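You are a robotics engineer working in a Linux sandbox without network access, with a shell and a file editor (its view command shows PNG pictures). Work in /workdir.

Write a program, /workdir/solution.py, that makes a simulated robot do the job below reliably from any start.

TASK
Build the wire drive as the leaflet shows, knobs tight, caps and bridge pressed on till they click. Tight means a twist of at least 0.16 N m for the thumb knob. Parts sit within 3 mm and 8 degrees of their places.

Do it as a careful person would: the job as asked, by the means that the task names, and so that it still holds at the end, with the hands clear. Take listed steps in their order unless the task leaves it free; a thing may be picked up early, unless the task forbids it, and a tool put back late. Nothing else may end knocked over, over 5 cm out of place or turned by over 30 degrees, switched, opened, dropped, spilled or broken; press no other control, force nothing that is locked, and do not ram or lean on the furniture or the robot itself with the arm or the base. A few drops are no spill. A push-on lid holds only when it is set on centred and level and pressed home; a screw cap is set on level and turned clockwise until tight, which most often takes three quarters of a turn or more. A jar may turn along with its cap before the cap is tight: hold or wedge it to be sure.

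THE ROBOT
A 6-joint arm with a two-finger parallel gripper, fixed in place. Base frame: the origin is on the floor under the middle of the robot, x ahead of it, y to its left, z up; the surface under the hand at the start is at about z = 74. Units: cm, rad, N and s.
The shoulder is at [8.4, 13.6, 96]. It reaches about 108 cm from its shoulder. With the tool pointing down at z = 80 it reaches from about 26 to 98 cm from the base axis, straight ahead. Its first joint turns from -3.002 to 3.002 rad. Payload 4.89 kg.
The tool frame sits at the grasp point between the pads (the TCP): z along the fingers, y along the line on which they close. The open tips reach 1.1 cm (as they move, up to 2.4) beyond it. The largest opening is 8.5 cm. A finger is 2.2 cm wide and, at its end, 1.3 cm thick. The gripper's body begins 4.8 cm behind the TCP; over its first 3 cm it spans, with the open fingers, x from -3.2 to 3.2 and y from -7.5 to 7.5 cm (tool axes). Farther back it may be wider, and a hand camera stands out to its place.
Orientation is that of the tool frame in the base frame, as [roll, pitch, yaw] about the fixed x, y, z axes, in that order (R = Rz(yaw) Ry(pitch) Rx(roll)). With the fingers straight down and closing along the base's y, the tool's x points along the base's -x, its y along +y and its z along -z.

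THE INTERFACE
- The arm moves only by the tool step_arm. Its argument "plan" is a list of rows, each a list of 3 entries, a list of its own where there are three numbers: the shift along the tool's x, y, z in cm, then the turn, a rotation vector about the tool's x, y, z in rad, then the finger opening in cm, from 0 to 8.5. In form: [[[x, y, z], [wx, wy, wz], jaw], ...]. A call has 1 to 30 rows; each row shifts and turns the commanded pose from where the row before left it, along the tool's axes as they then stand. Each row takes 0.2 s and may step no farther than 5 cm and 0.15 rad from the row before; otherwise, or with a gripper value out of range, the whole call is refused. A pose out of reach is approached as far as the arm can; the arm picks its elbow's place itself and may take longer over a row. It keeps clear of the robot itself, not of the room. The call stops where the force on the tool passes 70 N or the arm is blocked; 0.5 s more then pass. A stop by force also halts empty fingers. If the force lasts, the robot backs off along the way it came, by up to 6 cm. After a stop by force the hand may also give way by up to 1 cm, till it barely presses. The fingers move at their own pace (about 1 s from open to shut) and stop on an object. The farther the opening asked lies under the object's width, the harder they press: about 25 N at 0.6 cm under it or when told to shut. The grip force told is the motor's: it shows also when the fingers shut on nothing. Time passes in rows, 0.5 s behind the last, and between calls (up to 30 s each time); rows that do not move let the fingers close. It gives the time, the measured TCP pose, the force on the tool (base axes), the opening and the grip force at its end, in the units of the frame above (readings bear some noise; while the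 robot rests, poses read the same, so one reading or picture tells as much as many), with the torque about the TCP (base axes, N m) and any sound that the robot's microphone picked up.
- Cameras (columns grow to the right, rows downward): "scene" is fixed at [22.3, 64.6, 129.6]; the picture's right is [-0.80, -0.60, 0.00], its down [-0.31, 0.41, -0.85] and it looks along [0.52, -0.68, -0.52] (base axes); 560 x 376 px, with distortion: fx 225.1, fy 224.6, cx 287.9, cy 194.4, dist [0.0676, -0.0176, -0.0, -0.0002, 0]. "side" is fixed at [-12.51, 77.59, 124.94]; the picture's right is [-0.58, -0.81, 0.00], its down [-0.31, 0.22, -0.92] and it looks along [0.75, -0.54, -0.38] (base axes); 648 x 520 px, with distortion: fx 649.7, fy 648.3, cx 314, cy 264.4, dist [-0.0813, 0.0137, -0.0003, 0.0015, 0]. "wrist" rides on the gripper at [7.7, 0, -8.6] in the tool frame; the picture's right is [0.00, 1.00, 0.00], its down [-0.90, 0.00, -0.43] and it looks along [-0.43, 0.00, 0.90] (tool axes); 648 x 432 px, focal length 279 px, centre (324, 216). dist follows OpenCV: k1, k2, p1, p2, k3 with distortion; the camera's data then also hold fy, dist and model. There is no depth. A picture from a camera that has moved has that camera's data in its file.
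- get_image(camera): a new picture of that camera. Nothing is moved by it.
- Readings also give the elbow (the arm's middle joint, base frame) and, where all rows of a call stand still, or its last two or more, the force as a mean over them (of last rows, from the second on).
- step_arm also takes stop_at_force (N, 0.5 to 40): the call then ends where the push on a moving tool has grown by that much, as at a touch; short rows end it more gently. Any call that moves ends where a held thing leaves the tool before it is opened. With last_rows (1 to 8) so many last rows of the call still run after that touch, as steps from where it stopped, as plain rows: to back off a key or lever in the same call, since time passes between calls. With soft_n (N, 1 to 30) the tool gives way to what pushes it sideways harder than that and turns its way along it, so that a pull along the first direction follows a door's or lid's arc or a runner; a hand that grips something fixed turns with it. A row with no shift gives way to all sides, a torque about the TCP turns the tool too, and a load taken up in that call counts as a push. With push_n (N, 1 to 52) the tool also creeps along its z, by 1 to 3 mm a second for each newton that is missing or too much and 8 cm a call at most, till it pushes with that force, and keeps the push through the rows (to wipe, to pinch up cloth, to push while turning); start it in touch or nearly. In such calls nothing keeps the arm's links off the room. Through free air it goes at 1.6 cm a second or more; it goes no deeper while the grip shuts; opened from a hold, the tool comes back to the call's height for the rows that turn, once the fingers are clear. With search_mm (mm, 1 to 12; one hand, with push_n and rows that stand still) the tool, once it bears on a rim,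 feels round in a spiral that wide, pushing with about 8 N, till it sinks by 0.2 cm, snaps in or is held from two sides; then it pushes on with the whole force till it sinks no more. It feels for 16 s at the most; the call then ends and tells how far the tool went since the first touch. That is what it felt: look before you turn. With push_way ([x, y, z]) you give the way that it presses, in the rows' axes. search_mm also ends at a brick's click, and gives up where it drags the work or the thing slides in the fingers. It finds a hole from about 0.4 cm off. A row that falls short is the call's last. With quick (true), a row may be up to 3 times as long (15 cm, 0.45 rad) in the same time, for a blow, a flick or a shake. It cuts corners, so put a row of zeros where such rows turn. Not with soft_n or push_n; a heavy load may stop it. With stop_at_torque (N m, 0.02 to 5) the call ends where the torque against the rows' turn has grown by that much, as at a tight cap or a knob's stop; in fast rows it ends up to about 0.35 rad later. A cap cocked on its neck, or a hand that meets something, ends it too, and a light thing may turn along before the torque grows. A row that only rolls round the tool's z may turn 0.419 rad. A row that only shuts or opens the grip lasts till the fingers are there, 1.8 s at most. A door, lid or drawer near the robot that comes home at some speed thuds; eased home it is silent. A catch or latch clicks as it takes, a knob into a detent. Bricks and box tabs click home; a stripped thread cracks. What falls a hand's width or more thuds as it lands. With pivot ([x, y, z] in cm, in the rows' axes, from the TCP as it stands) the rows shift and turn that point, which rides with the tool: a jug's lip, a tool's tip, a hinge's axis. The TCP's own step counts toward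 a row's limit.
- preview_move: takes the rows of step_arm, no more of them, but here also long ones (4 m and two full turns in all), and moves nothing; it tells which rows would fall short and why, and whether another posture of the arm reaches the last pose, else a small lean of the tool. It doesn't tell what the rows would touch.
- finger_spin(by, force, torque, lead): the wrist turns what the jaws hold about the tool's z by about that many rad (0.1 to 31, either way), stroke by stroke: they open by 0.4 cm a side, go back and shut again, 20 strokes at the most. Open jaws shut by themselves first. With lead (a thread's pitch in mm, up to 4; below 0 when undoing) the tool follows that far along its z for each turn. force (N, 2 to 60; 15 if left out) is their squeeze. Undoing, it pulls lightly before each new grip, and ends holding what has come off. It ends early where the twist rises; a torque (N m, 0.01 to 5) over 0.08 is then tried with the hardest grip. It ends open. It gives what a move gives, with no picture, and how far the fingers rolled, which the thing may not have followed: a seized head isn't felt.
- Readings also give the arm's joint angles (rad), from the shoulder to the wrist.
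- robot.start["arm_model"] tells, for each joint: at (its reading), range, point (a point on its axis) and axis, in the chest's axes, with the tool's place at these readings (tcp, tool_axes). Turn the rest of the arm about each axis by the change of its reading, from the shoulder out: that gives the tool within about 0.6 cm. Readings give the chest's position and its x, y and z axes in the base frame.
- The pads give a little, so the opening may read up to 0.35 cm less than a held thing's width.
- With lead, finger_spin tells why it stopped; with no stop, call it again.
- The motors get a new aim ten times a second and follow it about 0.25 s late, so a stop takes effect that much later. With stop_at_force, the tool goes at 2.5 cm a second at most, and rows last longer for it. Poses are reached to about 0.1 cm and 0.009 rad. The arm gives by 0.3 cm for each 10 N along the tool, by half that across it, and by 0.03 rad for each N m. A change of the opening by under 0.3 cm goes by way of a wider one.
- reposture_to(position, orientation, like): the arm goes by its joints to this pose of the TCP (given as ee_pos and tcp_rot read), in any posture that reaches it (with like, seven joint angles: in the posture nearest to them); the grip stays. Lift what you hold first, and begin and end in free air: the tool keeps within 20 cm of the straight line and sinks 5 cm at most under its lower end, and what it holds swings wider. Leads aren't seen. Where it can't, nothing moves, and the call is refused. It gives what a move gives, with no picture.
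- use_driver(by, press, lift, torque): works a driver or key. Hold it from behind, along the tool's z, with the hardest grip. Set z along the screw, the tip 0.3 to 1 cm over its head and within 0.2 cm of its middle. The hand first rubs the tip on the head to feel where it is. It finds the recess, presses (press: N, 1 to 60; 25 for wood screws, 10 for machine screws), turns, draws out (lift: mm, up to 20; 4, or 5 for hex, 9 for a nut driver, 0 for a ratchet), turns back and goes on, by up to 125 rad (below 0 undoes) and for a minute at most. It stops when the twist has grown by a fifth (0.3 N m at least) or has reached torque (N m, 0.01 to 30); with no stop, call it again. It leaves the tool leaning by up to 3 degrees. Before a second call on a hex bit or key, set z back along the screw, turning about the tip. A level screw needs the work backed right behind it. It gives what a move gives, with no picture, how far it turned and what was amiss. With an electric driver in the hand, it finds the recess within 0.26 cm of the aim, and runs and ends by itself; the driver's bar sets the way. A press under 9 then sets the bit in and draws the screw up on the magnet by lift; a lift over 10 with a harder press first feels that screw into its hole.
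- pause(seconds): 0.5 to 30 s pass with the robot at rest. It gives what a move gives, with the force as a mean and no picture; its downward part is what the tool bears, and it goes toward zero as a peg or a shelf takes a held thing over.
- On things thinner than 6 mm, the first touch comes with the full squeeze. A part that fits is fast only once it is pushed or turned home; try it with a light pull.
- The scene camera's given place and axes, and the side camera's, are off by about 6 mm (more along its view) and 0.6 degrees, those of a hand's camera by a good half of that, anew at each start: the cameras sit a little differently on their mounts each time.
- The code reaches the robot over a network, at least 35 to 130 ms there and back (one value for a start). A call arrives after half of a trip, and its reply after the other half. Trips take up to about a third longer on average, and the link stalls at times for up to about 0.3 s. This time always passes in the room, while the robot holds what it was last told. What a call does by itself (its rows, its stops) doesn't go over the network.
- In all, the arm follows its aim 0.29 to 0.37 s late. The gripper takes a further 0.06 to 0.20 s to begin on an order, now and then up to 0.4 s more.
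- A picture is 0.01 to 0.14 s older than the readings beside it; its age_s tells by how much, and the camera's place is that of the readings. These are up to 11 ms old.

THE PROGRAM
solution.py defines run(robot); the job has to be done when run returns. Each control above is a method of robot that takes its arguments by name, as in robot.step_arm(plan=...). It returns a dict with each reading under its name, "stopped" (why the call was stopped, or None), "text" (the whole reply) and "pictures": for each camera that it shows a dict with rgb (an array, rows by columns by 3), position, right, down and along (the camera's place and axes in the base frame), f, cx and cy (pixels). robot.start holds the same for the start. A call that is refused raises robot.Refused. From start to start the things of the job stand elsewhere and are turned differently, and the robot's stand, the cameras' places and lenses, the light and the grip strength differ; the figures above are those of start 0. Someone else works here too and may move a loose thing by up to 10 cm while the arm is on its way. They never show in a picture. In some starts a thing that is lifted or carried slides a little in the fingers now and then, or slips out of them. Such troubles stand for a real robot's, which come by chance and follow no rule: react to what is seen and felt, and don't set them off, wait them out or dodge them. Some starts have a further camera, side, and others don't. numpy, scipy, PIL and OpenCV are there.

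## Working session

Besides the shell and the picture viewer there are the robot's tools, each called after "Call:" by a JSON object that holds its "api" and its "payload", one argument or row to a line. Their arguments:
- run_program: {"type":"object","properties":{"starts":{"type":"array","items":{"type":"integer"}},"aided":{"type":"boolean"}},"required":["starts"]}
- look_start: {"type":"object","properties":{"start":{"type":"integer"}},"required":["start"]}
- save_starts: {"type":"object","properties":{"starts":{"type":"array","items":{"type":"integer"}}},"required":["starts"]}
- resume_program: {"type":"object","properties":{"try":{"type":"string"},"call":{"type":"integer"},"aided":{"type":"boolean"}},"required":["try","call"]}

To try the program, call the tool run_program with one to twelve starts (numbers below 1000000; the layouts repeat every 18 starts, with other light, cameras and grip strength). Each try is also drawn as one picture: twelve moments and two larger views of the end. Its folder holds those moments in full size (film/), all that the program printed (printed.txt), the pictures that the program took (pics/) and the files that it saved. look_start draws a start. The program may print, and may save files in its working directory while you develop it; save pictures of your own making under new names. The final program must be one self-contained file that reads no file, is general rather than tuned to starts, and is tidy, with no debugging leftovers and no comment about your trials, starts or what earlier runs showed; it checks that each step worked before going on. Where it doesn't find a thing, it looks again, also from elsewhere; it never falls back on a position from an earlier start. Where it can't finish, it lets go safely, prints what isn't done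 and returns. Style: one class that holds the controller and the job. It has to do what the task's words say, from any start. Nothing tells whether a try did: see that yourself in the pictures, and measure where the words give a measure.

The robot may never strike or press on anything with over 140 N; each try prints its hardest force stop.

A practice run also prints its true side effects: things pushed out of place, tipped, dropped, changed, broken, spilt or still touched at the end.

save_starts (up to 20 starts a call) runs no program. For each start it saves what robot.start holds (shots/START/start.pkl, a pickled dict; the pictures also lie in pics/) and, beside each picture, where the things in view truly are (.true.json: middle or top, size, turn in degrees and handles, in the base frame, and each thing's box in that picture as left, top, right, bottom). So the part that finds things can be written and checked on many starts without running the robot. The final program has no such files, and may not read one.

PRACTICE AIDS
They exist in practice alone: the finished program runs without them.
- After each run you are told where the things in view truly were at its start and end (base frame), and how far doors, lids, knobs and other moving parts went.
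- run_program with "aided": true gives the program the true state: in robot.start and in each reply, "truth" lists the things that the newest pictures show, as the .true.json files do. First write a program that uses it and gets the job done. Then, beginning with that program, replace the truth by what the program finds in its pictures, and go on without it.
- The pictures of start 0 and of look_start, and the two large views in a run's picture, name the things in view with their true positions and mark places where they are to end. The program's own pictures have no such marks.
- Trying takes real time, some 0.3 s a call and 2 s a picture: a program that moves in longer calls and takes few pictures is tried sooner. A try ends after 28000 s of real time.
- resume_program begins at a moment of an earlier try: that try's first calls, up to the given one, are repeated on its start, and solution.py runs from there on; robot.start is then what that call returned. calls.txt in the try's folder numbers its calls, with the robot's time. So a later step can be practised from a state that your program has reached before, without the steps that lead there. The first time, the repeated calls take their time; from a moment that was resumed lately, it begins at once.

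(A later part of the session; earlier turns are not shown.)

View /workdir/runs/037_start205/film.png

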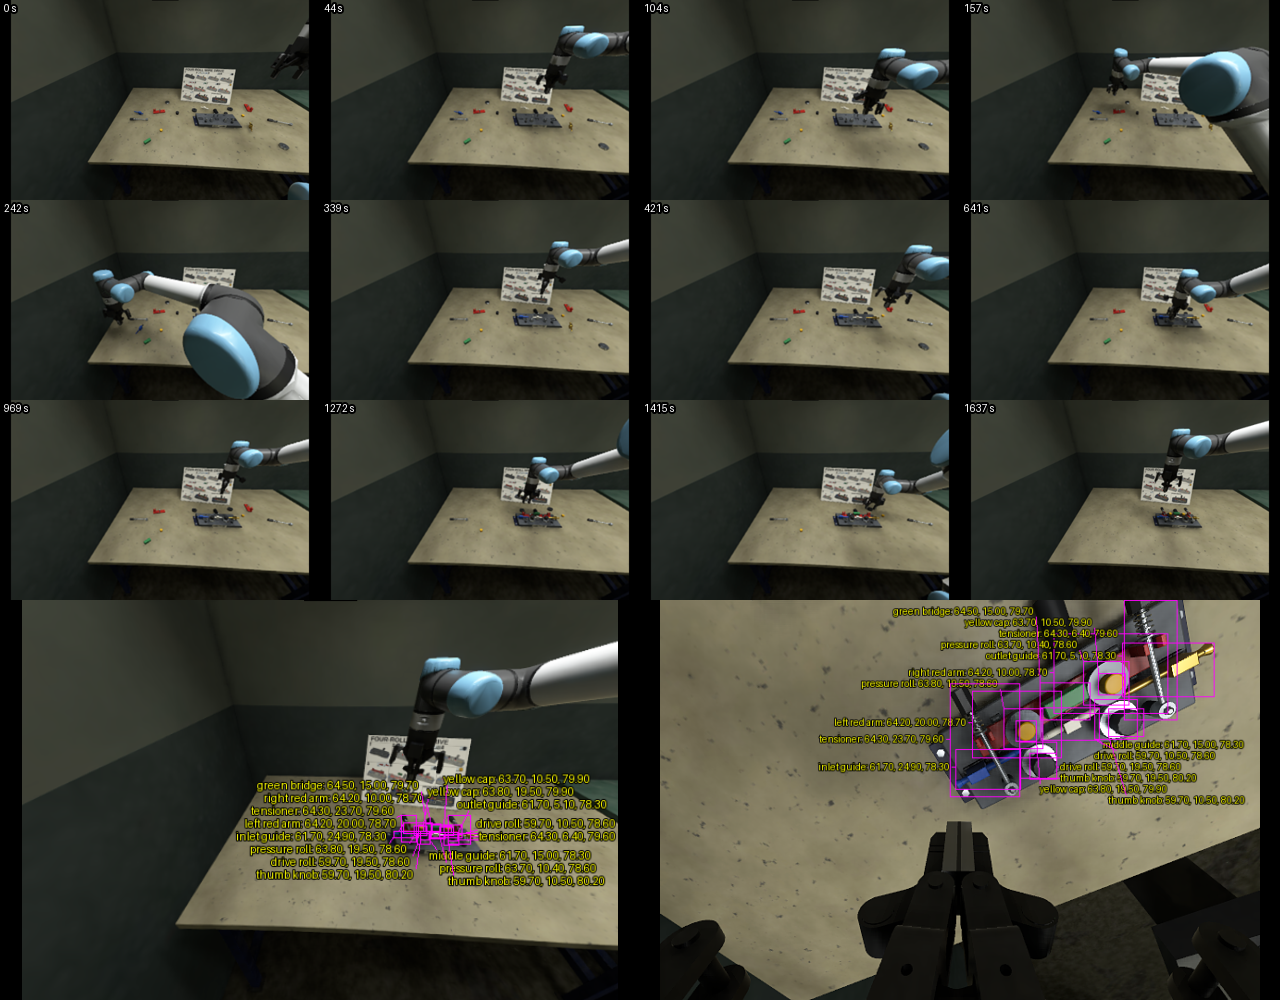

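Call:
{"api": "run_program", "payload": {
  "starts": [210,211,212,213,214,215,216,217,218,219],
  "aided": false
}}

```text
start 210: the program ran to its end; ended at 1349 s after 493 calls; force stops 0; side effects: none; picture: runs/038_start210/film.png
truly, at the start (base frame, cm): inlet guide middle [92.2, 27.9, 75.3], turned 78.0 degrees; middle guide middle [85.3, -29.8, 75.3], turned 107.0 degrees; outlet guide middle [74.8, -11.6, 75.3], turned -117.0 degrees; drive roll middle [68.0, 18.0, 74.6], turned 17.0 degrees; left red arm middle [61.3, 21.7, 75.7], turned -86.0 degrees; pressure roll middle [94.4, 57.1, 74.6], turned 5.0 degrees; tensioner middle [58.6, 53.7, 74.9], turned -136.0 degrees; drive roll middle [64.5, -15.2, 74.6], turned 81.0 degrees; right red arm middle [89.2, 3.2, 75.7], turned 117.0 degrees; pressure roll middle [65.9, -25.9, 74.6], turned 59.0 degrees; tensioner middle [75.7, -27.9, 74.9], turned -40.0 degrees; thumb knob middle [85.5, 26.8, 75.0], turned -179.0 degrees; yellow cap middle [94.1, 43.6, 74.6], turned 108.0 degrees; thumb knob middle [87.6, -17.8, 75.0], turned -180.0 degrees; yellow cap middle [86.3, -8.6, 74.6], turned -12.0 degrees; green bridge middle [84.3, 42.7, 74.8], turned -73.0 degrees
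truly, at the end (base frame, cm): inlet guide middle [76.7, 24.9, 78.3], turned -90.0 degrees; middle guide middle [76.7, 15.0, 78.3], turned 90.0 degrees; outlet guide middle [76.7, 5.1, 78.3], turned 90.0 degrees; drive roll middle [74.7, 19.5, 78.6], turned 90.0 degrees; left red arm middle [79.2, 20.0, 78.7], turned -90.0 degrees; pressure roll middle [78.8, 10.5, 78.6], turned -23.0 degrees; tensioner middle [79.3, 23.6, 79.6], turned -90.0 degrees; drive roll middle [74.7, 10.5, 78.6], turned 89.0 degrees; right red arm middle [79.2, 10.0, 78.7], turned -90.0 degrees; pressure roll middle [78.7, 19.5, 78.6], turned 100.0 degrees; tensioner middle [79.3, 6.4, 79.6], turned -90.0 degrees; thumb knob middle [74.7, 19.5, 80.2], turned 145.0 degrees; yellow cap middle [78.8, 10.5, 79.9], turned 158.0 degrees; thumb knob middle [74.7, 10.5, 80.2], turned 56.0 degrees; yellow cap middle [78.7, 19.5, 79.9], turned 8.0 degrees; green bridge middle [79.5, 15.0, 79.7], turned -90.0 degrees
The wire drive is built.

start 211: the program ran to its end; ended at 1927 s after 696 calls; force stops 0; side effects: none; picture: runs/038_start211/film.png
truly, at the start (base frame, cm): inlet guide middle [45.3, 28.0, 75.3], turned 65.0 degrees; middle guide middle [57.0, 5.1, 75.3], turned 51.0 degrees; outlet guide middle [45.4, 1.4, 75.3], turned 118.0 degrees; drive roll middle [72.3, 34.8, 74.6], turned -111.0 degrees; left red arm middle [63.2, 50.3, 75.7], turned -39.0 degrees; pressure roll middle [67.2, 60.3, 74.6], turned -143.0 degrees; tensioner middle [66.8, 73.4, 74.9], turned 98.0 degrees; drive roll middle [66.0, -20.8, 74.6], turned 74.0 degrees; right red arm middle [90.8, 6.1, 75.7], turned 16.0 degrees; pressure roll middle [78.5, -15.4, 74.6], turned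 -25.0 degrees; tensioner middle [45.6, -15.5, 74.9], turned 160.0 degrees; thumb knob middle [77.6, 60.3, 75.0], turned -11.0 degrees; yellow cap middle [55.0, 40.0, 74.6], turned 97.0 degrees; thumb knob middle [51.0, 11.3, 75.0], turned 89.0 degrees; yellow cap middle [60.9, -2.0, 74.6], turned -131.0 degrees; green bridge middle [48.4, 55.2, 74.8], turned 54.0 degrees
truly, at the end (base frame, cm): inlet guide middle [61.7, 34.9, 78.3], turned -90.0 degrees; middle guide middle [61.7, 25.0, 78.3], turned 90.0 degrees; outlet guide middle [61.7, 15.1, 78.3], turned 90.0 degrees; drive roll middle [59.7, 29.5, 78.6], turned -149.0 degrees; left red arm middle [64.3, 30.0, 78.7], turned -91.0 degrees; pressure roll middle [63.8, 29.5, 78.6], turned -173.0 degrees; tensioner middle [64.3, 16.3, 79.6], turned -91.0 degrees; drive roll middle [59.7, 20.5, 78.6], turned 91.0 degrees; right red arm middle [64.2, 20.0, 78.7], turned -90.0 degrees; pressure roll middle [63.8, 20.5, 78.6], turned -26.0 degrees; tensioner middle [64.3, 33.5, 79.6], turned -90.0 degrees; thumb knob middle [59.7, 20.5, 80.2], turned -58.0 degrees; yellow cap middle [63.8, 29.5, 79.9], turned 67.0 degrees; thumb knob middle [59.7, 29.5, 80.2], turned 82.0 degrees; yellow cap middle [63.8, 20.5, 79.9], turned 169.0 degrees; green bridge middle [64.5, 25.0, 79.7], turned -90.0 degrees
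the thumb knob slipped out of the fingers
the thumb knob slipped out of the fingers
the pressure roll slipped out of the fingers
the pressure roll slipped out of the fingers
the tensioner slipped out of the fingers
the tensioner slipped out of the fingers
The wire drive is built.

start 212: the program ran to its end; ended at 1201 s after 444 calls; force stops 0; side effects: none; picture: runs/038_start212/film.png
truly, at the start (base frame, cm): inlet guide middle [59.5, 42.2, 75.3], turned 99.0 degrees; middle guide middle [76.1, -16.8, 75.3], turned 29.0 degrees; outlet guide middle [54.5, -34.5, 75.3], turned 23.0 degrees; drive roll middle [48.7, 51.2, 74.6], turned -139.0 degrees; left red arm middle [73.0, 25.0, 75.7], turned -171.0 degrees; pressure roll middle [53.1, 20.3, 74.6], turned -45.0 degrees; tensioner middle [66.4, 57.6, 74.9], turned -10.0 degrees; drive roll middle [46.2, -15.7, 74.6], turned -167.0 degrees; right red arm middle [55.3, -21.3, 75.7], turned 114.0 degrees; pressure roll middle [73.2, -30.7, 74.6], turned -110.0 degrees; tensioner middle [52.6, 5.1, 74.9], turned -12.0 degrees; thumb knob middle [42.9, 28.9, 75.0], turned -36.0 degrees; yellow cap middle [67.6, 33.3, 74.6], turned -37.0 degrees; thumb knob middle [62.8, -13.9, 75.0], turned 1.0 degrees; yellow cap middle [74.8, 6.2, 74.6], turned 141.0 degrees; green bridge middle [87.7, 45.7, 74.8], turned 64.0 degrees
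truly, at the end (base frame, cm): inlet guide middle [61.7, 24.9, 78.3], turned -90.0 degrees; middle guide middle [61.7, 15.0, 78.3], turned 90.0 degrees; outlet guide middle [61.7, 5.1, 78.3], turned 90.0 degrees; drive roll middle [59.7, 19.5, 78.6], turned 150.0 degrees; left red arm middle [64.3, 20.0, 78.7], turned -90.0 degrees; pressure roll middle [63.8, 19.5, 78.6], turned -112.0 degrees; tensioner middle [64.3, 6.3, 79.6], turned -90.0 degrees; drive roll middle [59.7, 10.5, 78.6], turned -149.0 degrees; right red arm middle [64.3, 10.0, 78.7], turned -90.0 degrees; pressure roll middle [63.8, 10.5, 78.6], turned -162.0 degrees; tensioner middle [64.3, 23.6, 79.6], turned -89.0 degrees; thumb knob middle [59.7, 19.5, 80.2], turned 154.0 degrees; yellow cap middle [63.8, 19.5, 79.9], turned -7.0 degrees; thumb knob middle [59.7, 10.5, 80.2], turned -115.0 degrees; yellow cap middle [63.8, 10.5, 79.9], turned 71.0 degrees; green bridge middle [64.5, 15.0, 79.7], turned -90.0 degrees
The wire drive is built.

start 213: the program ran to its end; ended at 1463 s after 531 calls; force stops 0; side effects: none; picture: runs/038_start213/film.png
truly, at the start (base frame, cm): inlet guide middle [84.7, 30.2, 75.3], turned -70.0 degrees; middle guide middle [78.4, 3.8, 75.3], turned -42.0 degrees; outlet guide middle [78.7, -13.9, 75.3], turned 11.0 degrees; drive roll middle [70.5, 58.1, 74.6], turned -79.0 degrees; left red arm middle [88.3, 41.7, 75.7], turned 107.0 degrees; pressure roll middle [79.7, 40.7, 74.6], turned -175.0 degrees; tensioner middle [59.7, 40.0, 74.9], turned 154.0 degrees; drive roll middle [86.4, -2.0, 74.6], turned -108.0 degrees; right red arm middle [51.9, 9.6, 75.7], turned -129.0 degrees; pressure roll middle [63.4, 15.9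, 74.6], turned 110.0 degrees; tensioner middle [67.1, -19.0, 74.9], turned -89.0 degrees; thumb knob middle [62.8, 65.7, 75.0], turned 142.0 degrees; yellow cap middle [67.4, 73.0, 74.6], turned -16.0 degrees; thumb knob middle [51.4, -4.9, 75.0], turned 22.0 degrees; yellow cap middle [78.9, 10.4, 74.6], turned 99.0 degrees; green bridge middle [81.0, 65.0, 74.8], turned 100.0 degrees
truly, at the end (base frame, cm): inlet guide middle [71.7, 34.9, 78.3], turned -90.0 degrees; middle guide middle [71.7, 25.0, 78.3], turned -90.0 degrees; outlet guide middle [71.7, 15.1, 78.3], turned 90.0 degrees; drive roll middle [69.7, 29.5, 78.6], turned -150.0 degrees; left red arm middle [74.2, 30.0, 78.7], turned -89.0 degrees; pressure roll middle [73.7, 29.5, 78.6], turned -93.0 degrees; tensioner middle [74.3, 33.6, 79.6], turned -90.0 degrees; drive roll middle [69.7, 20.5, 78.6], turned -89.0 degrees; right red arm middle [74.2, 20.0, 78.7], turned -90.0 degrees; pressure roll middle [73.7, 20.5, 78.6], turned 157.0 degrees; tensioner middle [74.3, 16.4, 79.6], turned -89.0 degrees; thumb knob middle [69.6, 29.5, 80.2], turned -44.0 degrees; yellow cap middle [73.8, 20.5, 79.9], turned 86.0 degrees; thumb knob middle [69.7, 20.5, 80.2], turned -95.0 degrees; yellow cap middle [73.7, 29.5, 79.9], turned 68.0 degrees; green bridge middle [74.5, 25.0, 79.7], turned 90.0 degrees
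the yellow cap was not between the fingers
The wire drive is built.

start 214: the program ran to its end; ended at 1259 s after 502 calls; force stops 0; side effects: none; picture: runs/038_start214/film.png
truly, at the start (base frame, cm): inlet guide middle [54.6, 69.3, 75.3], turned 68.0 degrees; middle guide middle [67.1, 1.2, 75.3], turned -94.0 degrees; outlet guide middle [36.8, 1.9, 75.3], turned 44.0 degrees; drive roll middle [65.0, 43.1, 74.6], turned 99.0 degrees; left red arm middle [68.3, 51.6, 75.7], turned 2.0 degrees; pressure roll middle [47.4, 30.6, 74.6], turned -175.0 degrees; tensioner middle [60.7, 58.2, 74.9], turned 105.0 degrees; drive roll middle [66.8, -11.6, 74.6], turned 137.0 degrees; right red arm middle [52.2, -25.0, 75.7], turned 102.0 degrees; pressure roll middle [57.6, -6.2, 74.6], turned -27.0 degrees; tensioner middle [75.0, -21.7, 74.9], turned -180.0 degrees; thumb knob middle [70.0, 64.3, 75.0], turned 117.0 degrees; yellow cap middle [56.3, 50.7, 74.6], turned 154.0 degrees; thumb knob middle [54.3, -16.8, 75.0], turned 88.0 degrees; yellow cap middle [55.9, 1.3, 74.6], turned 74.0 degrees; green bridge middle [78.8, 56.7, 74.8], turned 142.0 degrees
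truly, at the end (base frame, cm): inlet guide middle [56.7, 34.9, 78.3], turned -90.0 degrees; middle guide middle [56.7, 25.0, 78.3], turned -90.0 degrees; outlet guide middle [56.7, 15.1, 78.3], turned 90.0 degrees; drive roll middle [54.7, 29.5, 78.6], turned 93.0 degrees; left red arm middle [59.2, 30.0, 78.7], turned -90.0 degrees; pressure roll middle [58.8, 29.5, 78.6], turned 170.0 degrees; tensioner middle [59.3, 33.6, 79.6], turned -90.0 degrees; drive roll middle [54.6, 20.5, 78.6], turned 150.0 degrees; right red arm middle [59.3, 20.0, 78.7], turned -90.0 degrees; pressure roll middle [58.8, 20.5, 78.6], turned -92.0 degrees; tensioner middle [59.3, 16.3, 79.6], turned -90.0 degrees; thumb knob middle [54.7, 29.5, 80.2], turned -59.0 degrees; yellow cap middle [58.8, 29.5, 79.9], turned 124.0 degrees; thumb knob middle [54.7, 20.5, 80.2], turned -18.0 degrees; yellow cap middle [58.8, 20.5, 79.9], turned 15.0 degrees; green bridge middle [59.5, 25.0, 79.7], turned 90.0 degrees
The wire drive is built.

start 215: the program ran to its end; ended at 1334 s after 485 calls; force stops 0; side effects: none; picture: runs/038_start215/film.png
truly, at the start (base frame, cm): inlet guide middle [56.4, 19.5, 75.3], turned -36.0 degrees; middle guide middle [85.8, 19.3, 75.3], turned -7.0 degrees; outlet guide middle [64.3, -6.7, 75.3], turned 147.0 degrees; drive roll middle [82.5, 27.5, 74.6], turned -101.0 degrees; left red arm middle [86.6, 42.9, 75.7], turned 26.0 degrees; pressure roll middle [75.6, 32.5, 74.6], turned -72.0 degrees; tensioner middle [78.9, 61.4, 74.9], turned -66.0 degrees; drive roll middle [62.0, -34.7, 74.6], turned -48.0 degrees; right red arm middle [80.2, -9.4, 75.7], turned -94.0 degrees; pressure roll middle [93.0, -17.6,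 74.6], turned -177.0 degrees; tensioner middle [78.4, -24.2, 74.9], turned -120.0 degrees; thumb knob middle [74.4, 48.3, 75.0], turned -143.0 degrees; yellow cap middle [74.6, 71.9, 74.6], turned 175.0 degrees; thumb knob middle [79.3, 5.7, 75.0], turned 125.0 degrees; yellow cap middle [77.2, -36.6, 74.6], turned -86.0 degrees; green bridge middle [59.8, 44.6, 74.8], turned 101.0 degrees
truly, at the end (base frame, cm): inlet guide middle [71.7, 24.9, 78.3], turned -90.0 degrees; middle guide middle [71.7, 15.0, 78.3], turned -90.0 degrees; outlet guide middle [71.7, 5.1, 78.3], turned 90.0 degrees; drive roll middle [69.7, 19.5, 78.6], turned -150.0 degrees; left red arm middle [74.3, 20.0, 78.7], turned -90.0 degrees; pressure roll middle [73.8, 19.5, 78.6], turned -18.0 degrees; tensioner middle [74.3, 23.6, 79.6], turned -90.0 degrees; drive roll middle [69.7, 10.5, 78.6], turned -30.0 degrees; right red arm middle [74.2, 10.0, 78.7], turned -90.0 degrees; pressure roll middle [73.8, 10.4, 78.6], turned 116.0 degrees; tensioner middle [74.3, 6.3, 79.6], turned -90.0 degrees; thumb knob middle [69.7, 10.5, 80.2], turned 51.0 degrees; yellow cap middle [73.8, 10.5, 79.9], turned -155.0 degrees; thumb knob middle [69.7, 19.5, 80.2], turned 111.0 degrees; yellow cap middle [73.8, 19.5, 79.9], turned -45.0 degrees; green bridge middle [74.5, 15.0, 79.7], turned 90.0 degrees
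The wire drive is built.

start 216: the program ran to its end; ended at 1290 s after 481 calls; force stops 0; side effects: none; picture: runs/038_start216/film.png
truly, at the start (base frame, cm): inlet guide middle [74.4, 53.7, 75.3], turned -41.0 degrees; middle guide middle [63.3, 2.7, 75.3], turned -35.0 degrees; outlet guide middle [74.5, 19.0, 75.3], turned 164.0 degrees; drive roll middle [44.7, 41.6, 74.6], turned -28.0 degrees; left red arm middle [73.4, 30.6, 75.7], turned 8.0 degrees; pressure roll middle [63.2, 52.4, 74.6], turned -133.0 degrees; tensioner middle [58.0, 45.1, 74.9], turned 90.0 degrees; drive roll middle [47.5, -12.1, 74.6], turned 169.0 degrees; right red arm middle [49.1, 25.4, 75.7], turned 57.0 degrees; pressure roll middle [76.8, -6.3, 74.6], turned 83.0 degrees; tensioner middle [70.7, -20.9, 74.9], turned 161.0 degrees; thumb knob middle [85.1, 47.3, 75.0], turned -97.0 degrees; yellow cap middle [60.6, 37.6, 74.6], turned -60.0 degrees; thumb knob middle [56.3, -7.5, 75.0], turned 23.0 degrees; yellow cap middle [58.6, -2.8, 74.6], turned -95.0 degrees; green bridge middle [78.2, 43.1, 74.8], turned -159.0 degrees
truly, at the end (base frame, cm): inlet guide middle [61.7, 29.9, 78.3], turned -90.0 degrees; middle guide middle [61.7, 20.0, 78.3], turned -90.0 degrees; outlet guide middle [61.7, 10.1, 78.3], turned 90.0 degrees; drive roll middle [59.7, 24.5, 78.6], turned -94.0 degrees; left red arm middle [64.2, 25.0, 78.7], turned -89.0 degrees; pressure roll middle [63.7, 24.5, 78.6], turned -158.0 degrees; tensioner middle [64.3, 28.7, 79.6], turned -90.0 degrees; drive roll middle [59.6, 15.5, 78.6], turned -149.0 degrees; right red arm middle [64.2, 15.0, 78.7], turned -90.0 degrees; pressure roll middle [63.8, 15.5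, 78.6], turned 19.0 degrees; tensioner middle [64.3, 11.5, 79.6], turned -89.0 degrees; thumb knob middle [59.6, 15.5, 80.2], turned -31.0 degrees; yellow cap middle [63.7, 24.5, 79.9], turned -21.0 degrees; thumb knob middle [59.7, 24.5, 80.2], turned -91.0 degrees; yellow cap middle [63.8, 15.5, 79.9], turned -155.0 degrees; green bridge middle [64.5, 20.0, 79.7], turned 90.0 degrees
The wire drive is built.

start 217: the program ran to its end; ended at 1760 s after 693 calls; force stops 0; side effects: none; picture: runs/038_start217/film.png
truly, at the start (base frame, cm): inlet guide middle [78.0, 18.2, 75.3], turned -89.0 degrees; middle guide middle [72.9, -12.5, 75.3], turned 163.0 degrees; outlet guide middle [51.7, -25.6, 75.3], turned -123.0 degrees; drive roll middle [62.1, 48.4, 74.6], turned 12.0 degrees; left red arm middle [73.9, 34.7, 75.7], turned 95.0 degrees; pressure roll middle [64.4, 31.3, 74.6], turned 110.0 degrees; tensioner middle [52.7, 33.7, 74.9], turned -68.0 degrees; drive roll middle [52.3, -6.5, 74.6], turned -56.0 degrees; right red arm middle [83.0, -20.4, 75.7], turned -87.0 degrees; pressure roll middle [63.3, -43.8, 74.6], turned -47.0 degrees; tensioner middle [58.2, -37.7, 74.9], turned -96.0 degrees; thumb knob middle [67.8, 55.7, 75.0], turned 135.0 degrees; thumb knob middle [49.9, 10.0, 75.0], turned -100.0 degrees; yellow cap middle [75.1, -17.3, 74.6], turned 119.0 degrees; green bridge middle [79.6, 40.2, 74.8], turned -113.0 degrees
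truly, at the end (base frame, cm): inlet guide middle [66.7, 19.9, 78.3], turned -90.0 degrees; middle guide middle [66.7, 10.0, 78.3], turned -90.0 degrees; outlet guide middle [66.7, 0.1, 78.3], turned 90.0 degrees; drive roll middle [64.7, 14.5, 78.6], turned -30.0 degrees; left red arm middle [69.3, 15.0, 78.7], turned -90.0 degrees; pressure roll middle [68.8, 14.6, 78.6], turned 98.0 degrees; tensioner middle [69.3, 18.7, 79.6], turned -89.0 degrees; drive roll middle [64.7, 5.5, 78.6], turned -31.0 degrees; right red arm middle [69.3, 5.0, 78.7], turned -90.0 degrees; pressure roll middle [68.8, 5.5, 78.6], turned -76.0 degrees; tensioner middle [69.3, 1.4, 79.6], turned -90.0 degrees; thumb knob middle [64.7, 5.5, 80.2], turned 76.0 degrees; yellow cap middle [68.8, 14.5, 79.9], turned 64.0 degrees; thumb knob middle [64.7, 14.5, 80.2], turned 121.0 degrees; yellow cap middle [68.8, 5.5, 79.9], turned -168.0 degrees; green bridge middle [69.5, 10.0, 79.7], turned 90.0 degrees
the thumb knob was not between the fingers
the yellow cap did not go onto its seat
the yellow cap did not go onto its seat
the yellow cap did not go onto its seat
the yellow cap slipped out of the fingers
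The wire drive is built.

start 218: the program ran to its end; ended at 1864 s after 687 calls; force stops 0; side effects: none; picture: runs/038_start218/film.png
truly, at the start (base frame, cm): inlet guide middle [49.9, 43.8, 75.3], turned 174.0 degrees; middle guide middle [72.0, -18.3, 75.3], turned 119.0 degrees; outlet guide middle [83.5, 19.9, 75.3], turned -104.0 degrees; drive roll middle [76.1, 64.9, 74.6], turned -108.0 degrees; left red arm middle [69.0, 43.9, 75.7], turned 140.0 degrees; pressure roll middle [76.4, 33.0, 74.6], turned -30.0 degrees; tensioner middle [92.0, 46.6, 74.9], turned -74.0 degrees; drive roll middle [59.4, 4.9, 74.6], turned -20.0 degrees; right red arm middle [78.0, -0.6, 75.7], turned -100.0 degrees; pressure roll middle [58.9, -5.4, 74.6], turned 11.0 degrees; tensioner middle [55.0, -15.8, 74.9], turned -43.0 degrees; thumb knob middle [83.5, 57.1, 75.0], turned 14.0 degrees; yellow cap middle [76.9, 47.4, 74.6], turned 158.0 degrees; thumb knob middle [77.4, 7.9, 75.0], turned 68.0 degrees; yellow cap middle [63.2, -31.5, 74.6], turned -116.0 degrees; green bridge middle [47.9, 52.8, 74.8], turned 95.0 degrees
truly, at the end (base frame, cm): inlet guide middle [66.7, 29.9, 78.3], turned -90.0 degrees; middle guide middle [66.7, 20.0, 78.3], turned 90.0 degrees; outlet guide middle [66.7, 10.1, 78.3], turned 89.0 degrees; drive roll middle [64.6, 15.5, 78.6], turned -89.0 degrees; left red arm middle [69.2, 25.0, 78.7], turned -90.0 degrees; pressure roll middle [68.8, 24.5, 78.6], turned -51.0 degrees; tensioner middle [69.3, 11.5, 79.6], turned -90.0 degrees; drive roll middle [64.7, 24.5, 78.6], turned 33.0 degrees; right red arm middle [69.1, 15.0, 78.7], turned -90.0 degrees; pressure roll middle [68.7, 15.5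, 78.6], turned 48.0 degrees; tensioner middle [69.3, 28.7, 79.6], turned -90.0 degrees; thumb knob middle [64.7, 15.5, 80.2], turned 17.0 degrees; yellow cap middle [68.8, 24.5, 79.9], turned 138.0 degrees; thumb knob middle [64.7, 24.5, 80.2], turned -63.0 degrees; yellow cap middle [68.7, 15.5, 79.9], turned -157.0 degrees; green bridge middle [69.5, 20.0, 79.7], turned 90.0 degrees
the drive roll was not found
The wire drive is built.

start 219: the program ran to its end; ended at 1454 s after 507 calls; force stops 0; side effects: none; picture: runs/038_start219/film.png
truly, at the start (base frame, cm): inlet guide middle [86.7, 52.0, 75.3], turned -95.0 degrees; middle guide middle [87.1, -38.1, 75.3], turned 143.0 degrees; outlet guide middle [70.3, -50.7, 75.3], turned -79.0 degrees; drive roll middle [67.2, 31.5, 74.6], turned 146.0 degrees; left red arm middle [80.4, 46.2, 75.7], turned 86.0 degrees; pressure roll middle [58.5, 20.2, 74.6], turned -178.0 degrees; tensioner middle [62.3, 49.2, 74.9], turned -107.0 degrees; drive roll middle [81.0, 12.8, 74.6], turned -121.0 degrees; right red arm middle [94.8, -31.2, 75.7], turned 12.0 degrees; pressure roll middle [75.9, -28.2, 74.6], turned 56.0 degrees; tensioner middle [67.6, -35.0, 74.9], turned 153.0 degrees; thumb knob middle [86.8, 4.7, 75.0], turned -136.0 degrees; yellow cap middle [89.4, 15.6, 74.6], turned 156.0 degrees; thumb knob middle [66.9, -13.5, 75.0], turned -55.0 degrees; yellow cap middle [83.0, -8.8, 74.6], turned 22.0 degrees; green bridge middle [98.3, 37.0, 74.8], turned -177.0 degrees
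truly, at the end (base frame, cm): inlet guide middle [71.7, 14.9, 78.3], turned -90.0 degrees; middle guide middle [71.7, 5.0, 78.3], turned 90.0 degrees; outlet guide middle [71.7, -4.9, 78.3], turned 90.0 degrees; drive roll middle [69.7, 0.5, 78.6], turned 91.0 degrees; left red arm middle [74.2, 10.0, 78.7], turned -90.0 degrees; pressure roll middle [73.8, 9.5, 78.6], turned 170.0 degrees; tensioner middle [74.3, 13.7, 79.6], turned -89.0 degrees; drive roll middle [69.7, 9.5, 78.6], turned 144.0 degrees; right red arm middle [74.2, 0.0, 78.7], turned -90.0 degrees; pressure roll middle [73.8, 0.5, 78.6], turned 8.0 degrees; tensioner middle [74.3, -3.6, 79.6], turned -89.0 degrees; thumb knob middle [69.7, 9.5, 80.2], turned 132.0 degrees; yellow cap middle [73.8, 9.5, 79.9], turned 166.0 degrees; thumb knob middle [69.7, 0.5, 80.2], turned -172.0 degrees; yellow cap middle [73.8, 0.5, 79.9], turned -38.0 degrees; green bridge middle [74.5, 5.0, 79.7], turned 90.0 degrees
the tensioner was not between the fingers
The wire drive is built.
```

View /workdir/runs/038_start217/film.png

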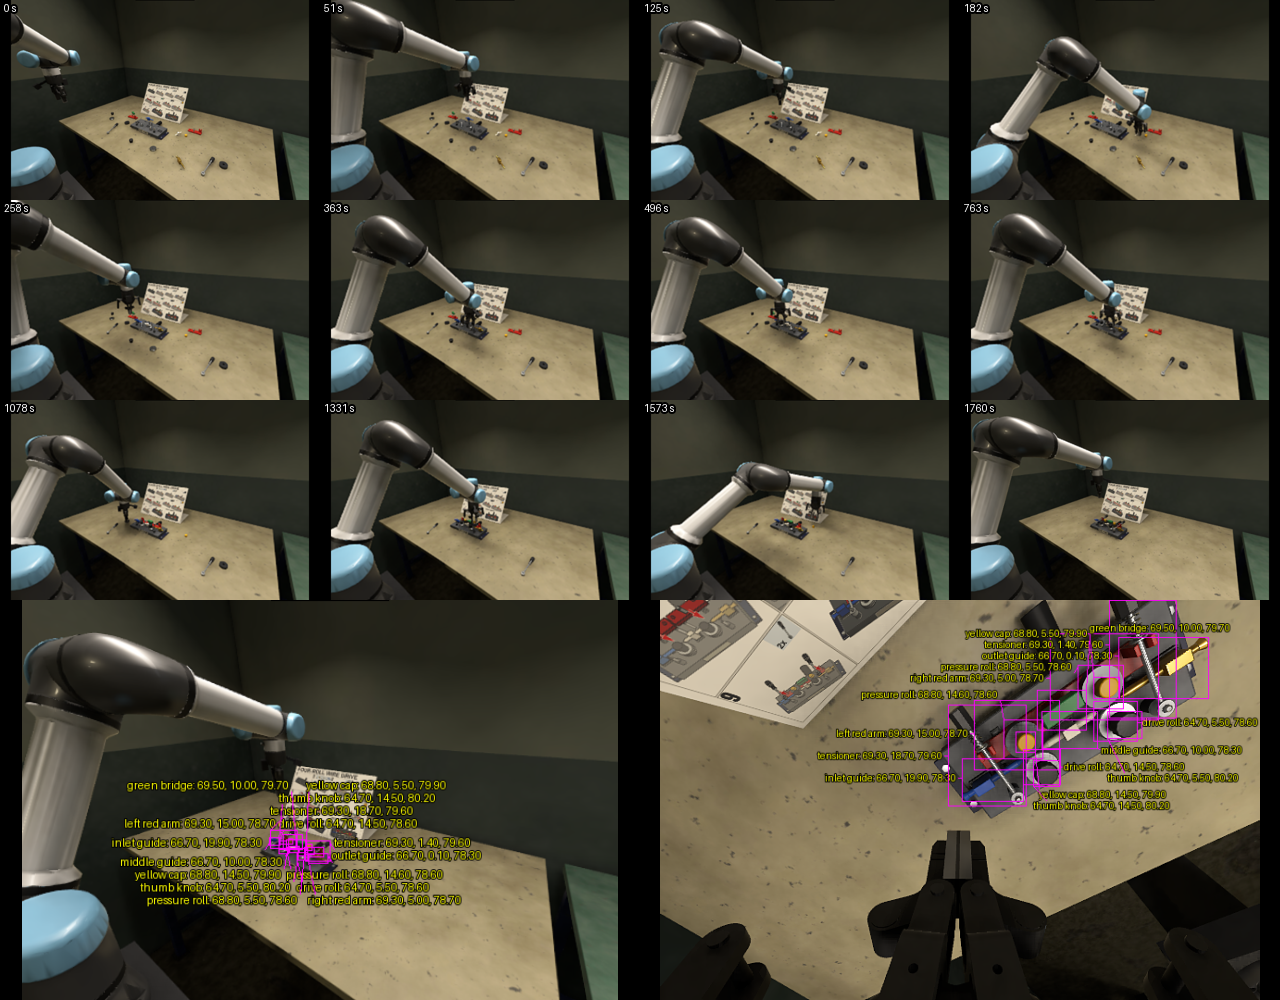

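View /workdir/runs/038_start218/film.png

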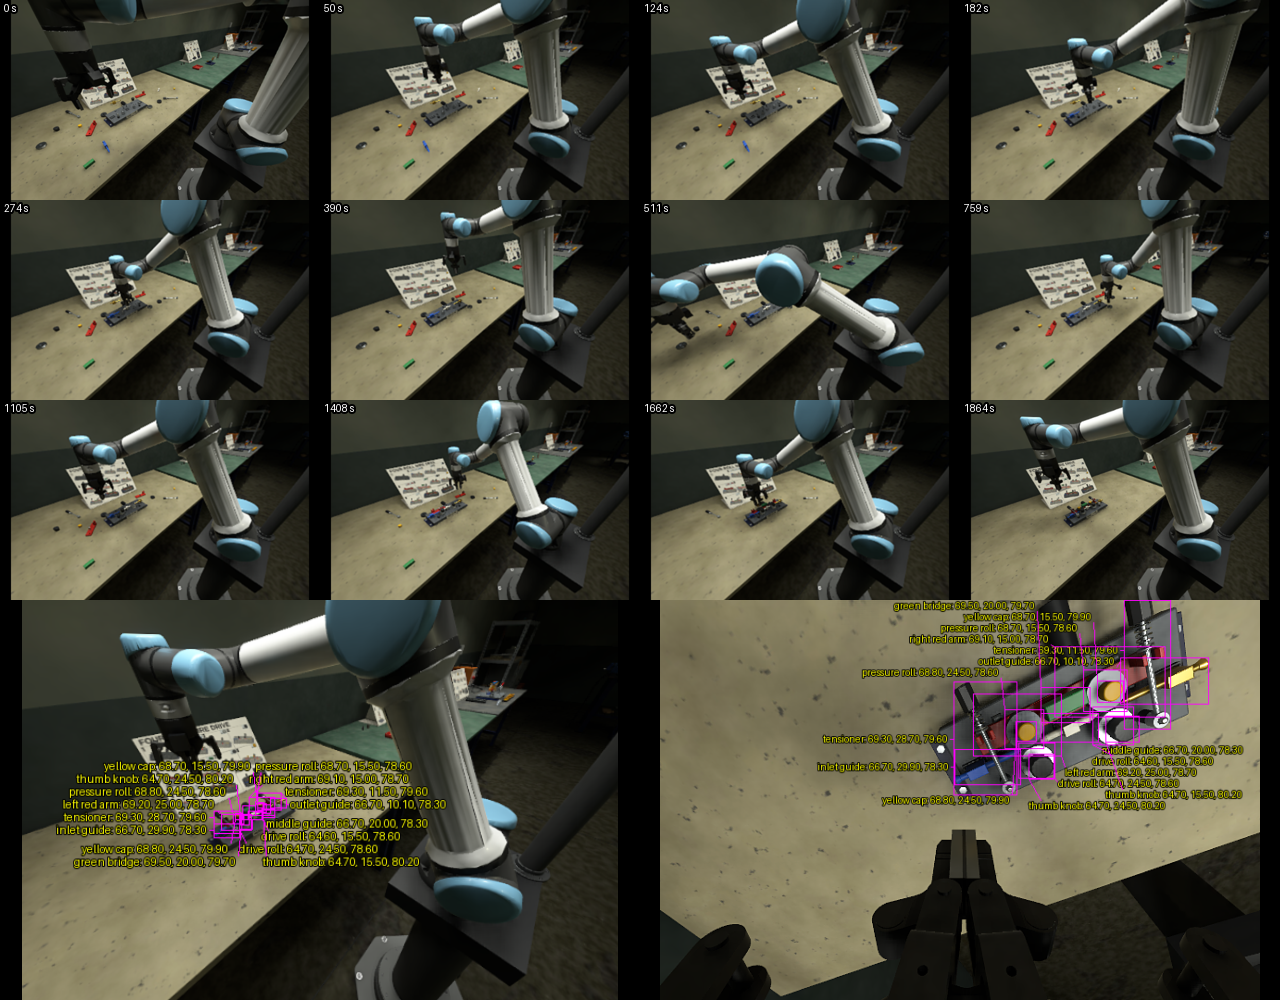

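```bash
cd /workdir && ls dev && head -c 1500 runs/038_start217/calls.txt && echo && wc -l runs/038_start217/calls.txt && ls runs/038_start217/pics | wc -l && grep -n "def \|^class " solution.py
```

```text
base0.py
base1.py
cal0.py
core.py
core_old.py
dbg.py
e.py
ed.py
ev.sh
geo.py
hold.py
ld.py
mk.sh
mkresume.py
o1.txt
o2.txt
p1_geom.py
p2_find.py
p2b_fallen.py
p3_motion.py
p4_look.py
p5_pick.py
p6_mount.py
p8_run.py
rep.py
st.py
t1.py
t10.py
t11.py
t2.py
t3.py
t4.py
t5.py
t6.py
t7.py
t8.py
t9.py
tail_arm.py
tail_drop.py
tail_fall.py
tail_heap.py
tail_log.py
tail_resume.py
tail_survey.py
tail_tumble.py
tail_x1.py
tail_x2.py
tail_x3.py
truth.py
tv.sh
u1.py
u2.py
u3.py
u4.py
u5.py
u6.py
u7.py
u8.py
u9.py
v1.py
v2.py
v3.py
v4.py
v5.py
v6.py
v7.py
w1.py
w2.py
w3.py
w4.py
w5.py
w6.py
w7.py
w8.py
w9.py
x1.py
x2.py
x3.py
y1.py
y2.py
y3.py
y4.py
y5.py
y6.py
y7.py
y8.py
y9.py
z1.py
z2.py
1 1.1 s step_arm
2 5.4 s step_arm
3 5.5 s get_image
4 8.2 s step_arm
5 8.3 s get_image
6 11.0 s step_arm
7 11.1 s get_image
8 13.0 s step_arm
9 13.1 s get_image
10 15.6 s step_arm
11 15.7 s get_image
12 18.2 s step_arm
13 18.2 s get_image
14 20.8 s step_arm
15 20.9 s get_image
16 22.9 s step_arm
17 23.0 s get_image
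18 25.5 s step_arm
19 25.6 s get_image
20 28.1 s step_arm
21 28.2 s get_image
22 30.7 s step_arm
23 30.8 s get_image
24 33.1 s step_arm
25 33.2 s get_image
26 50.9 s step_arm
27 51.0 s get_image
28 54.5 s step_arm
29 54.6 s get_image
30 57.5 s step_arm
31 57.6 s get_image
32 61.9 s step_arm
33 62.0 s get_image
34 65.2 s step_arm
35 65.2 s get_image
36 68.1 s step_arm
37 68.2 s get_image
38 71.9 s step_arm
39 72.0 s get_image
40 74.9 s step_arm
41 75.0 s get_image
42 111.7 s step_arm
43 114.0 s step_arm
44 114.1 s get_image
45 117.8 s step_arm
46 117.9 s get_image
47 121.6 s step_arm
48 121.7 s get_image
49 125.5 s step_arm
50 125.5 s get_image
51 129.0 s step_arm
52 129.1 s get_image
53 131.8 s step_arm
54 134.7 s step_arm
55 135.6 s step_arm
56 136.9 s step_arm
57 137.0 s get_image
58 138.1 s step_arm
59 141.2 s step_arm
60 141.3 s get_image
61 142.6 s step_arm
62 143.5 s step_arm
63 144.4 s step_arm
64 145.3 s step_arm
65 146.2 s step_arm
66 148.8 s step_arm
67 149.9 s step_arm
68 151.4 s step_arm
69 152.5 s step_arm
70 159.6 s step_arm
71 159.7 s get_image
72 163.4 s step_arm
73 163.5 s get_image
74 167.2 s step_arm
75 167.3 s get_image
76 171.1 s step_arm
77 17
693 runs/038_start217/calls.txt
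372
19:class Record:
22:    def __init__(self, **fields):
28:def pose(place=(0, 0, 0), turn=(0, 0, 0)):
36:def inverse(frame):
43:def apply(frame, points):
47:def shifted(frame, by):
53:def raised(frame, by):
57:def backed(hand, by):
62:def rotvec(frame):
66:def yaw_of(frame):
70:def wrap(angle, period=2 * PI):
74:def unit(vectors):
81:def hand_pose(place, yaw, lean=(0, 0)):
86:def yaw_and_lean(hand):
95:def block(xs, ys, zs):
99:def ring(radius, z, at=(0, 0), sides=32, phase=0.0):
104:def post(profile, at=(0, 0), sides=32, phase=0.0):
109:def rod(profile, height, sides=24, phase=0.0):
114:def edge_samples(start, end, spacing):
119:def model(solids, holes=(), spacing=0.2):
144:def lying(kind, turn):
149:def resting_poses(kind):
163:def pinch(width, axes, *points):
171:def kind_of_part(name, colour, symmetry, solids, holes, pinches):
182:def bore(radius, heights, at=(0, 0), sides=20, phase=0.0):
186:def guide(name, colour, symmetry, half, tubes):
195:def roll(name, symmetry, radius, holes):
202:def red_arm(name, side):
204:    def prong(inner, outer):
250:def pocket(x, half):
256:def housing():
286:def seats():
292:    def seat(kind, place, yaw, entry, point, turn, depth=0.0):
317:def finger_reach(opening):
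322:def finger_boxes(opening, margin=0.0):
332:def hand_boxes(opening):
340:def hand_corners(opening):
344:def lowest(hand, opening):
349:def gap_to(boxes, points):
358:def project(view, points):
363:def on_level(view, pixel, z):
369:def outline(view, solids, frame, mask, value):
377:def sample(image, pixels, order=cv2.INTER_LINEAR):
382:def hidden(points, eye, planes, skin=0.03):
393:def edges_in(view, shape, frame, others, span):
425:def nearest_edges(edges, width):
437:def edge_weights(offset, strength, width):
441:def leverage(edges, frame):
446:def gather(views, shape, frame, others, span):
450:def upright_at(frame, shape):
454:def nudged(frame, about, step):
459:def sweep(views, shape, frame, ranges, others=(), about=None, count=11):
475:def refine(views, shape, frame, spread, others=(), about=None, expected=None, widths=(2.0, 1.2, 0.8, 0.6)):
496:def agreement(views, shape, frame, others=(), owner=None):
507:def traced(view, shape, frame):
519:def make_view(picture, mount, opening):
536:def ramp(values, low, high):
540:def tones(image):
546:def bench_tone(views):
552:def contrast(view, bench):
564:def glare(yellow, bright):
572:def colours(view, bench):
589:def tint(view, colour):
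594:def frame_points(width, ys):
600:def scan(views, colour, inner, outer, xs, ys, z, yaws):
619:def find_housing(views, bench):
631:    def motor(fit):
638:def find_leaflet(views, bench):
650:def calibrate(views, housing, mount):
674:def silhouette(view, shape, frame, grown=0):
679:def rule_out(views, shape, frame):
686:def overlap(views, kind, frame):
704:def distance_to(view, point):
708:def middle_of(part):
712:def patches(views, bench):
733:def overhead(view, spot, half, grid):
740:def guesses(views, kind, rest, spot):
764:def settle(views, kind, frame, others, play=0.3):
780:def showing(views, point, radius):
782:    def cost(view):
790:def likeness(views, kind, frame, others):
800:def hole_contrast(views, bridge):
812:def identify(views, patch, kinds, upset, others):
829:def find_parts(views, bench, kinds, upset, others):
846:def mark_changes(earlier, later, housing):
860:def changed_to(view, kind):
865:def changed_share(views, kind, frame):
871:def changed_space(views, kind, housing, corner, size, cell):
887:def apart(kind, one, other):
893:def filling_poses(views, kind, housing, spot, reach, cell=0.2):
923:def fit_freely(views, kind, frame, others):
931:def fit_any_way(views, kind, frames, others):
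940:def turned_over(kind, frame):
946:def is_home(seat, frame):
961:class Trouble(Exception):
965:class WireDriveBuilder:
968:    def __init__(self, robot):
994:    def measure_arm(self, start):
1001:        def link(a, b):
1009:    def posture(self, hand):
1023:    def reachable(self, hand, spare=1.0):
1027:    def read(self, reply):
1034:    def send(self, rows, **options):
1049:    def lose(self, kind, place, what):
1055:    def coordinates(self, hand):
1062:    def rows_through(self, goals, stride):
1078:    def still(self, count):
1081:    def move(self, *goals, jaw=None, stride=4.8, rest=0, **options):
1086:    def servo(self, goal, tolerance, tries=5):
1094:    def picture(self):
1097:    def viewpoint(self, target, distance, yaw, lean=(0, 0), aside=0.0):
1102:    def survey_poses(self, turn):
1115:    def fixtures(self):
1120:    def things(self, without=None):
1123:    def obstacles(self, without=None):
1126:    def clearance(self, hand, opening, points):
1134:    def over(self, hand):
1144:    def path_gap(self, way):
1157:    def travel(self, goal, jaw=None):
1173:    def look_from(self, hands):
1180:    def survey(self):
1204:    def measure_housing(self):
1218:    def sift(self, views, things):
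1225:    def study(self, views):
1246:    def remeasure(self, part, views):
1255:    def forget(self, part):
1258:    def open_seats(self):
1261:    def look_at(self, spot, distance, bearings, slant=0.55):
1270:    def look_at_work(self):
1274:    def look_closely(self, spot):
1278:    def examine(self, part):
1295:    def look_for_holes(self, bridge):
1303:    def pin_down(self, kind, frames):
1310:    def on_leaflet(self, point):
1315:    def find_fallen(self, kind, views, spot, reach):
1330:    def search_housing(self, kind):
1339:    def search_heap(self, kind, views):
1353:    def likeliest(self, kind):
1358:    def missing(self, kind):
1361:    def search_views(self, kind):
1375:    def search(self, kind):
1393:    def room_for(self, hand, width, points, tight=False):
1404:    def plan_mounting_grip(self, part, seat):
1424:    def other_grips(self, part):
1447:    def best_rest(part, grip):
1466:    def shifting_grips(self, part):
1478:    def plan_shifting_grip(self, part, grips):
1493:    def choose(self, seat):
1509:    def nudge(self, part):
1527:    def fetch(self, seat):
1551:    def look_over(self, part):
1560:    def grasp(self, part, plan):
1582:    def release(self, margin=0.6):
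1588:    def free_spots(self, kind, points):
1598:    def free_place(self, seat, rest, slanted):
1617:    def set_down(self, seat, rest, slanted):
1628:    def check_hold(self):
1641:    def check_arm_hold(self):
1650:    def height(self, seat):
1654:    def is_down(self, seat):
1657:    def descend(self, seat, force):
1662:    def ease_down(self, seat):
1668:    def twist(self, seat, way):
1682:    def lower(self, seat):
1696:    def lower_arm(self, seat):
1718:    def insert(self, seat):
1731:    def press_home(self, seat):
1739:    def screw_tight(self, seat):
1753:    def inspect(self, seat, views):
1768:    def confirm(self, seat, views):
1775:    def confirm_guides(self, views):
1779:    def mount_part(self, seat):
1799:    def recover(self, seat):
1810:    def attempt(self, step, *arguments):
1819:    def build(self):
1832:def run(robot):
```

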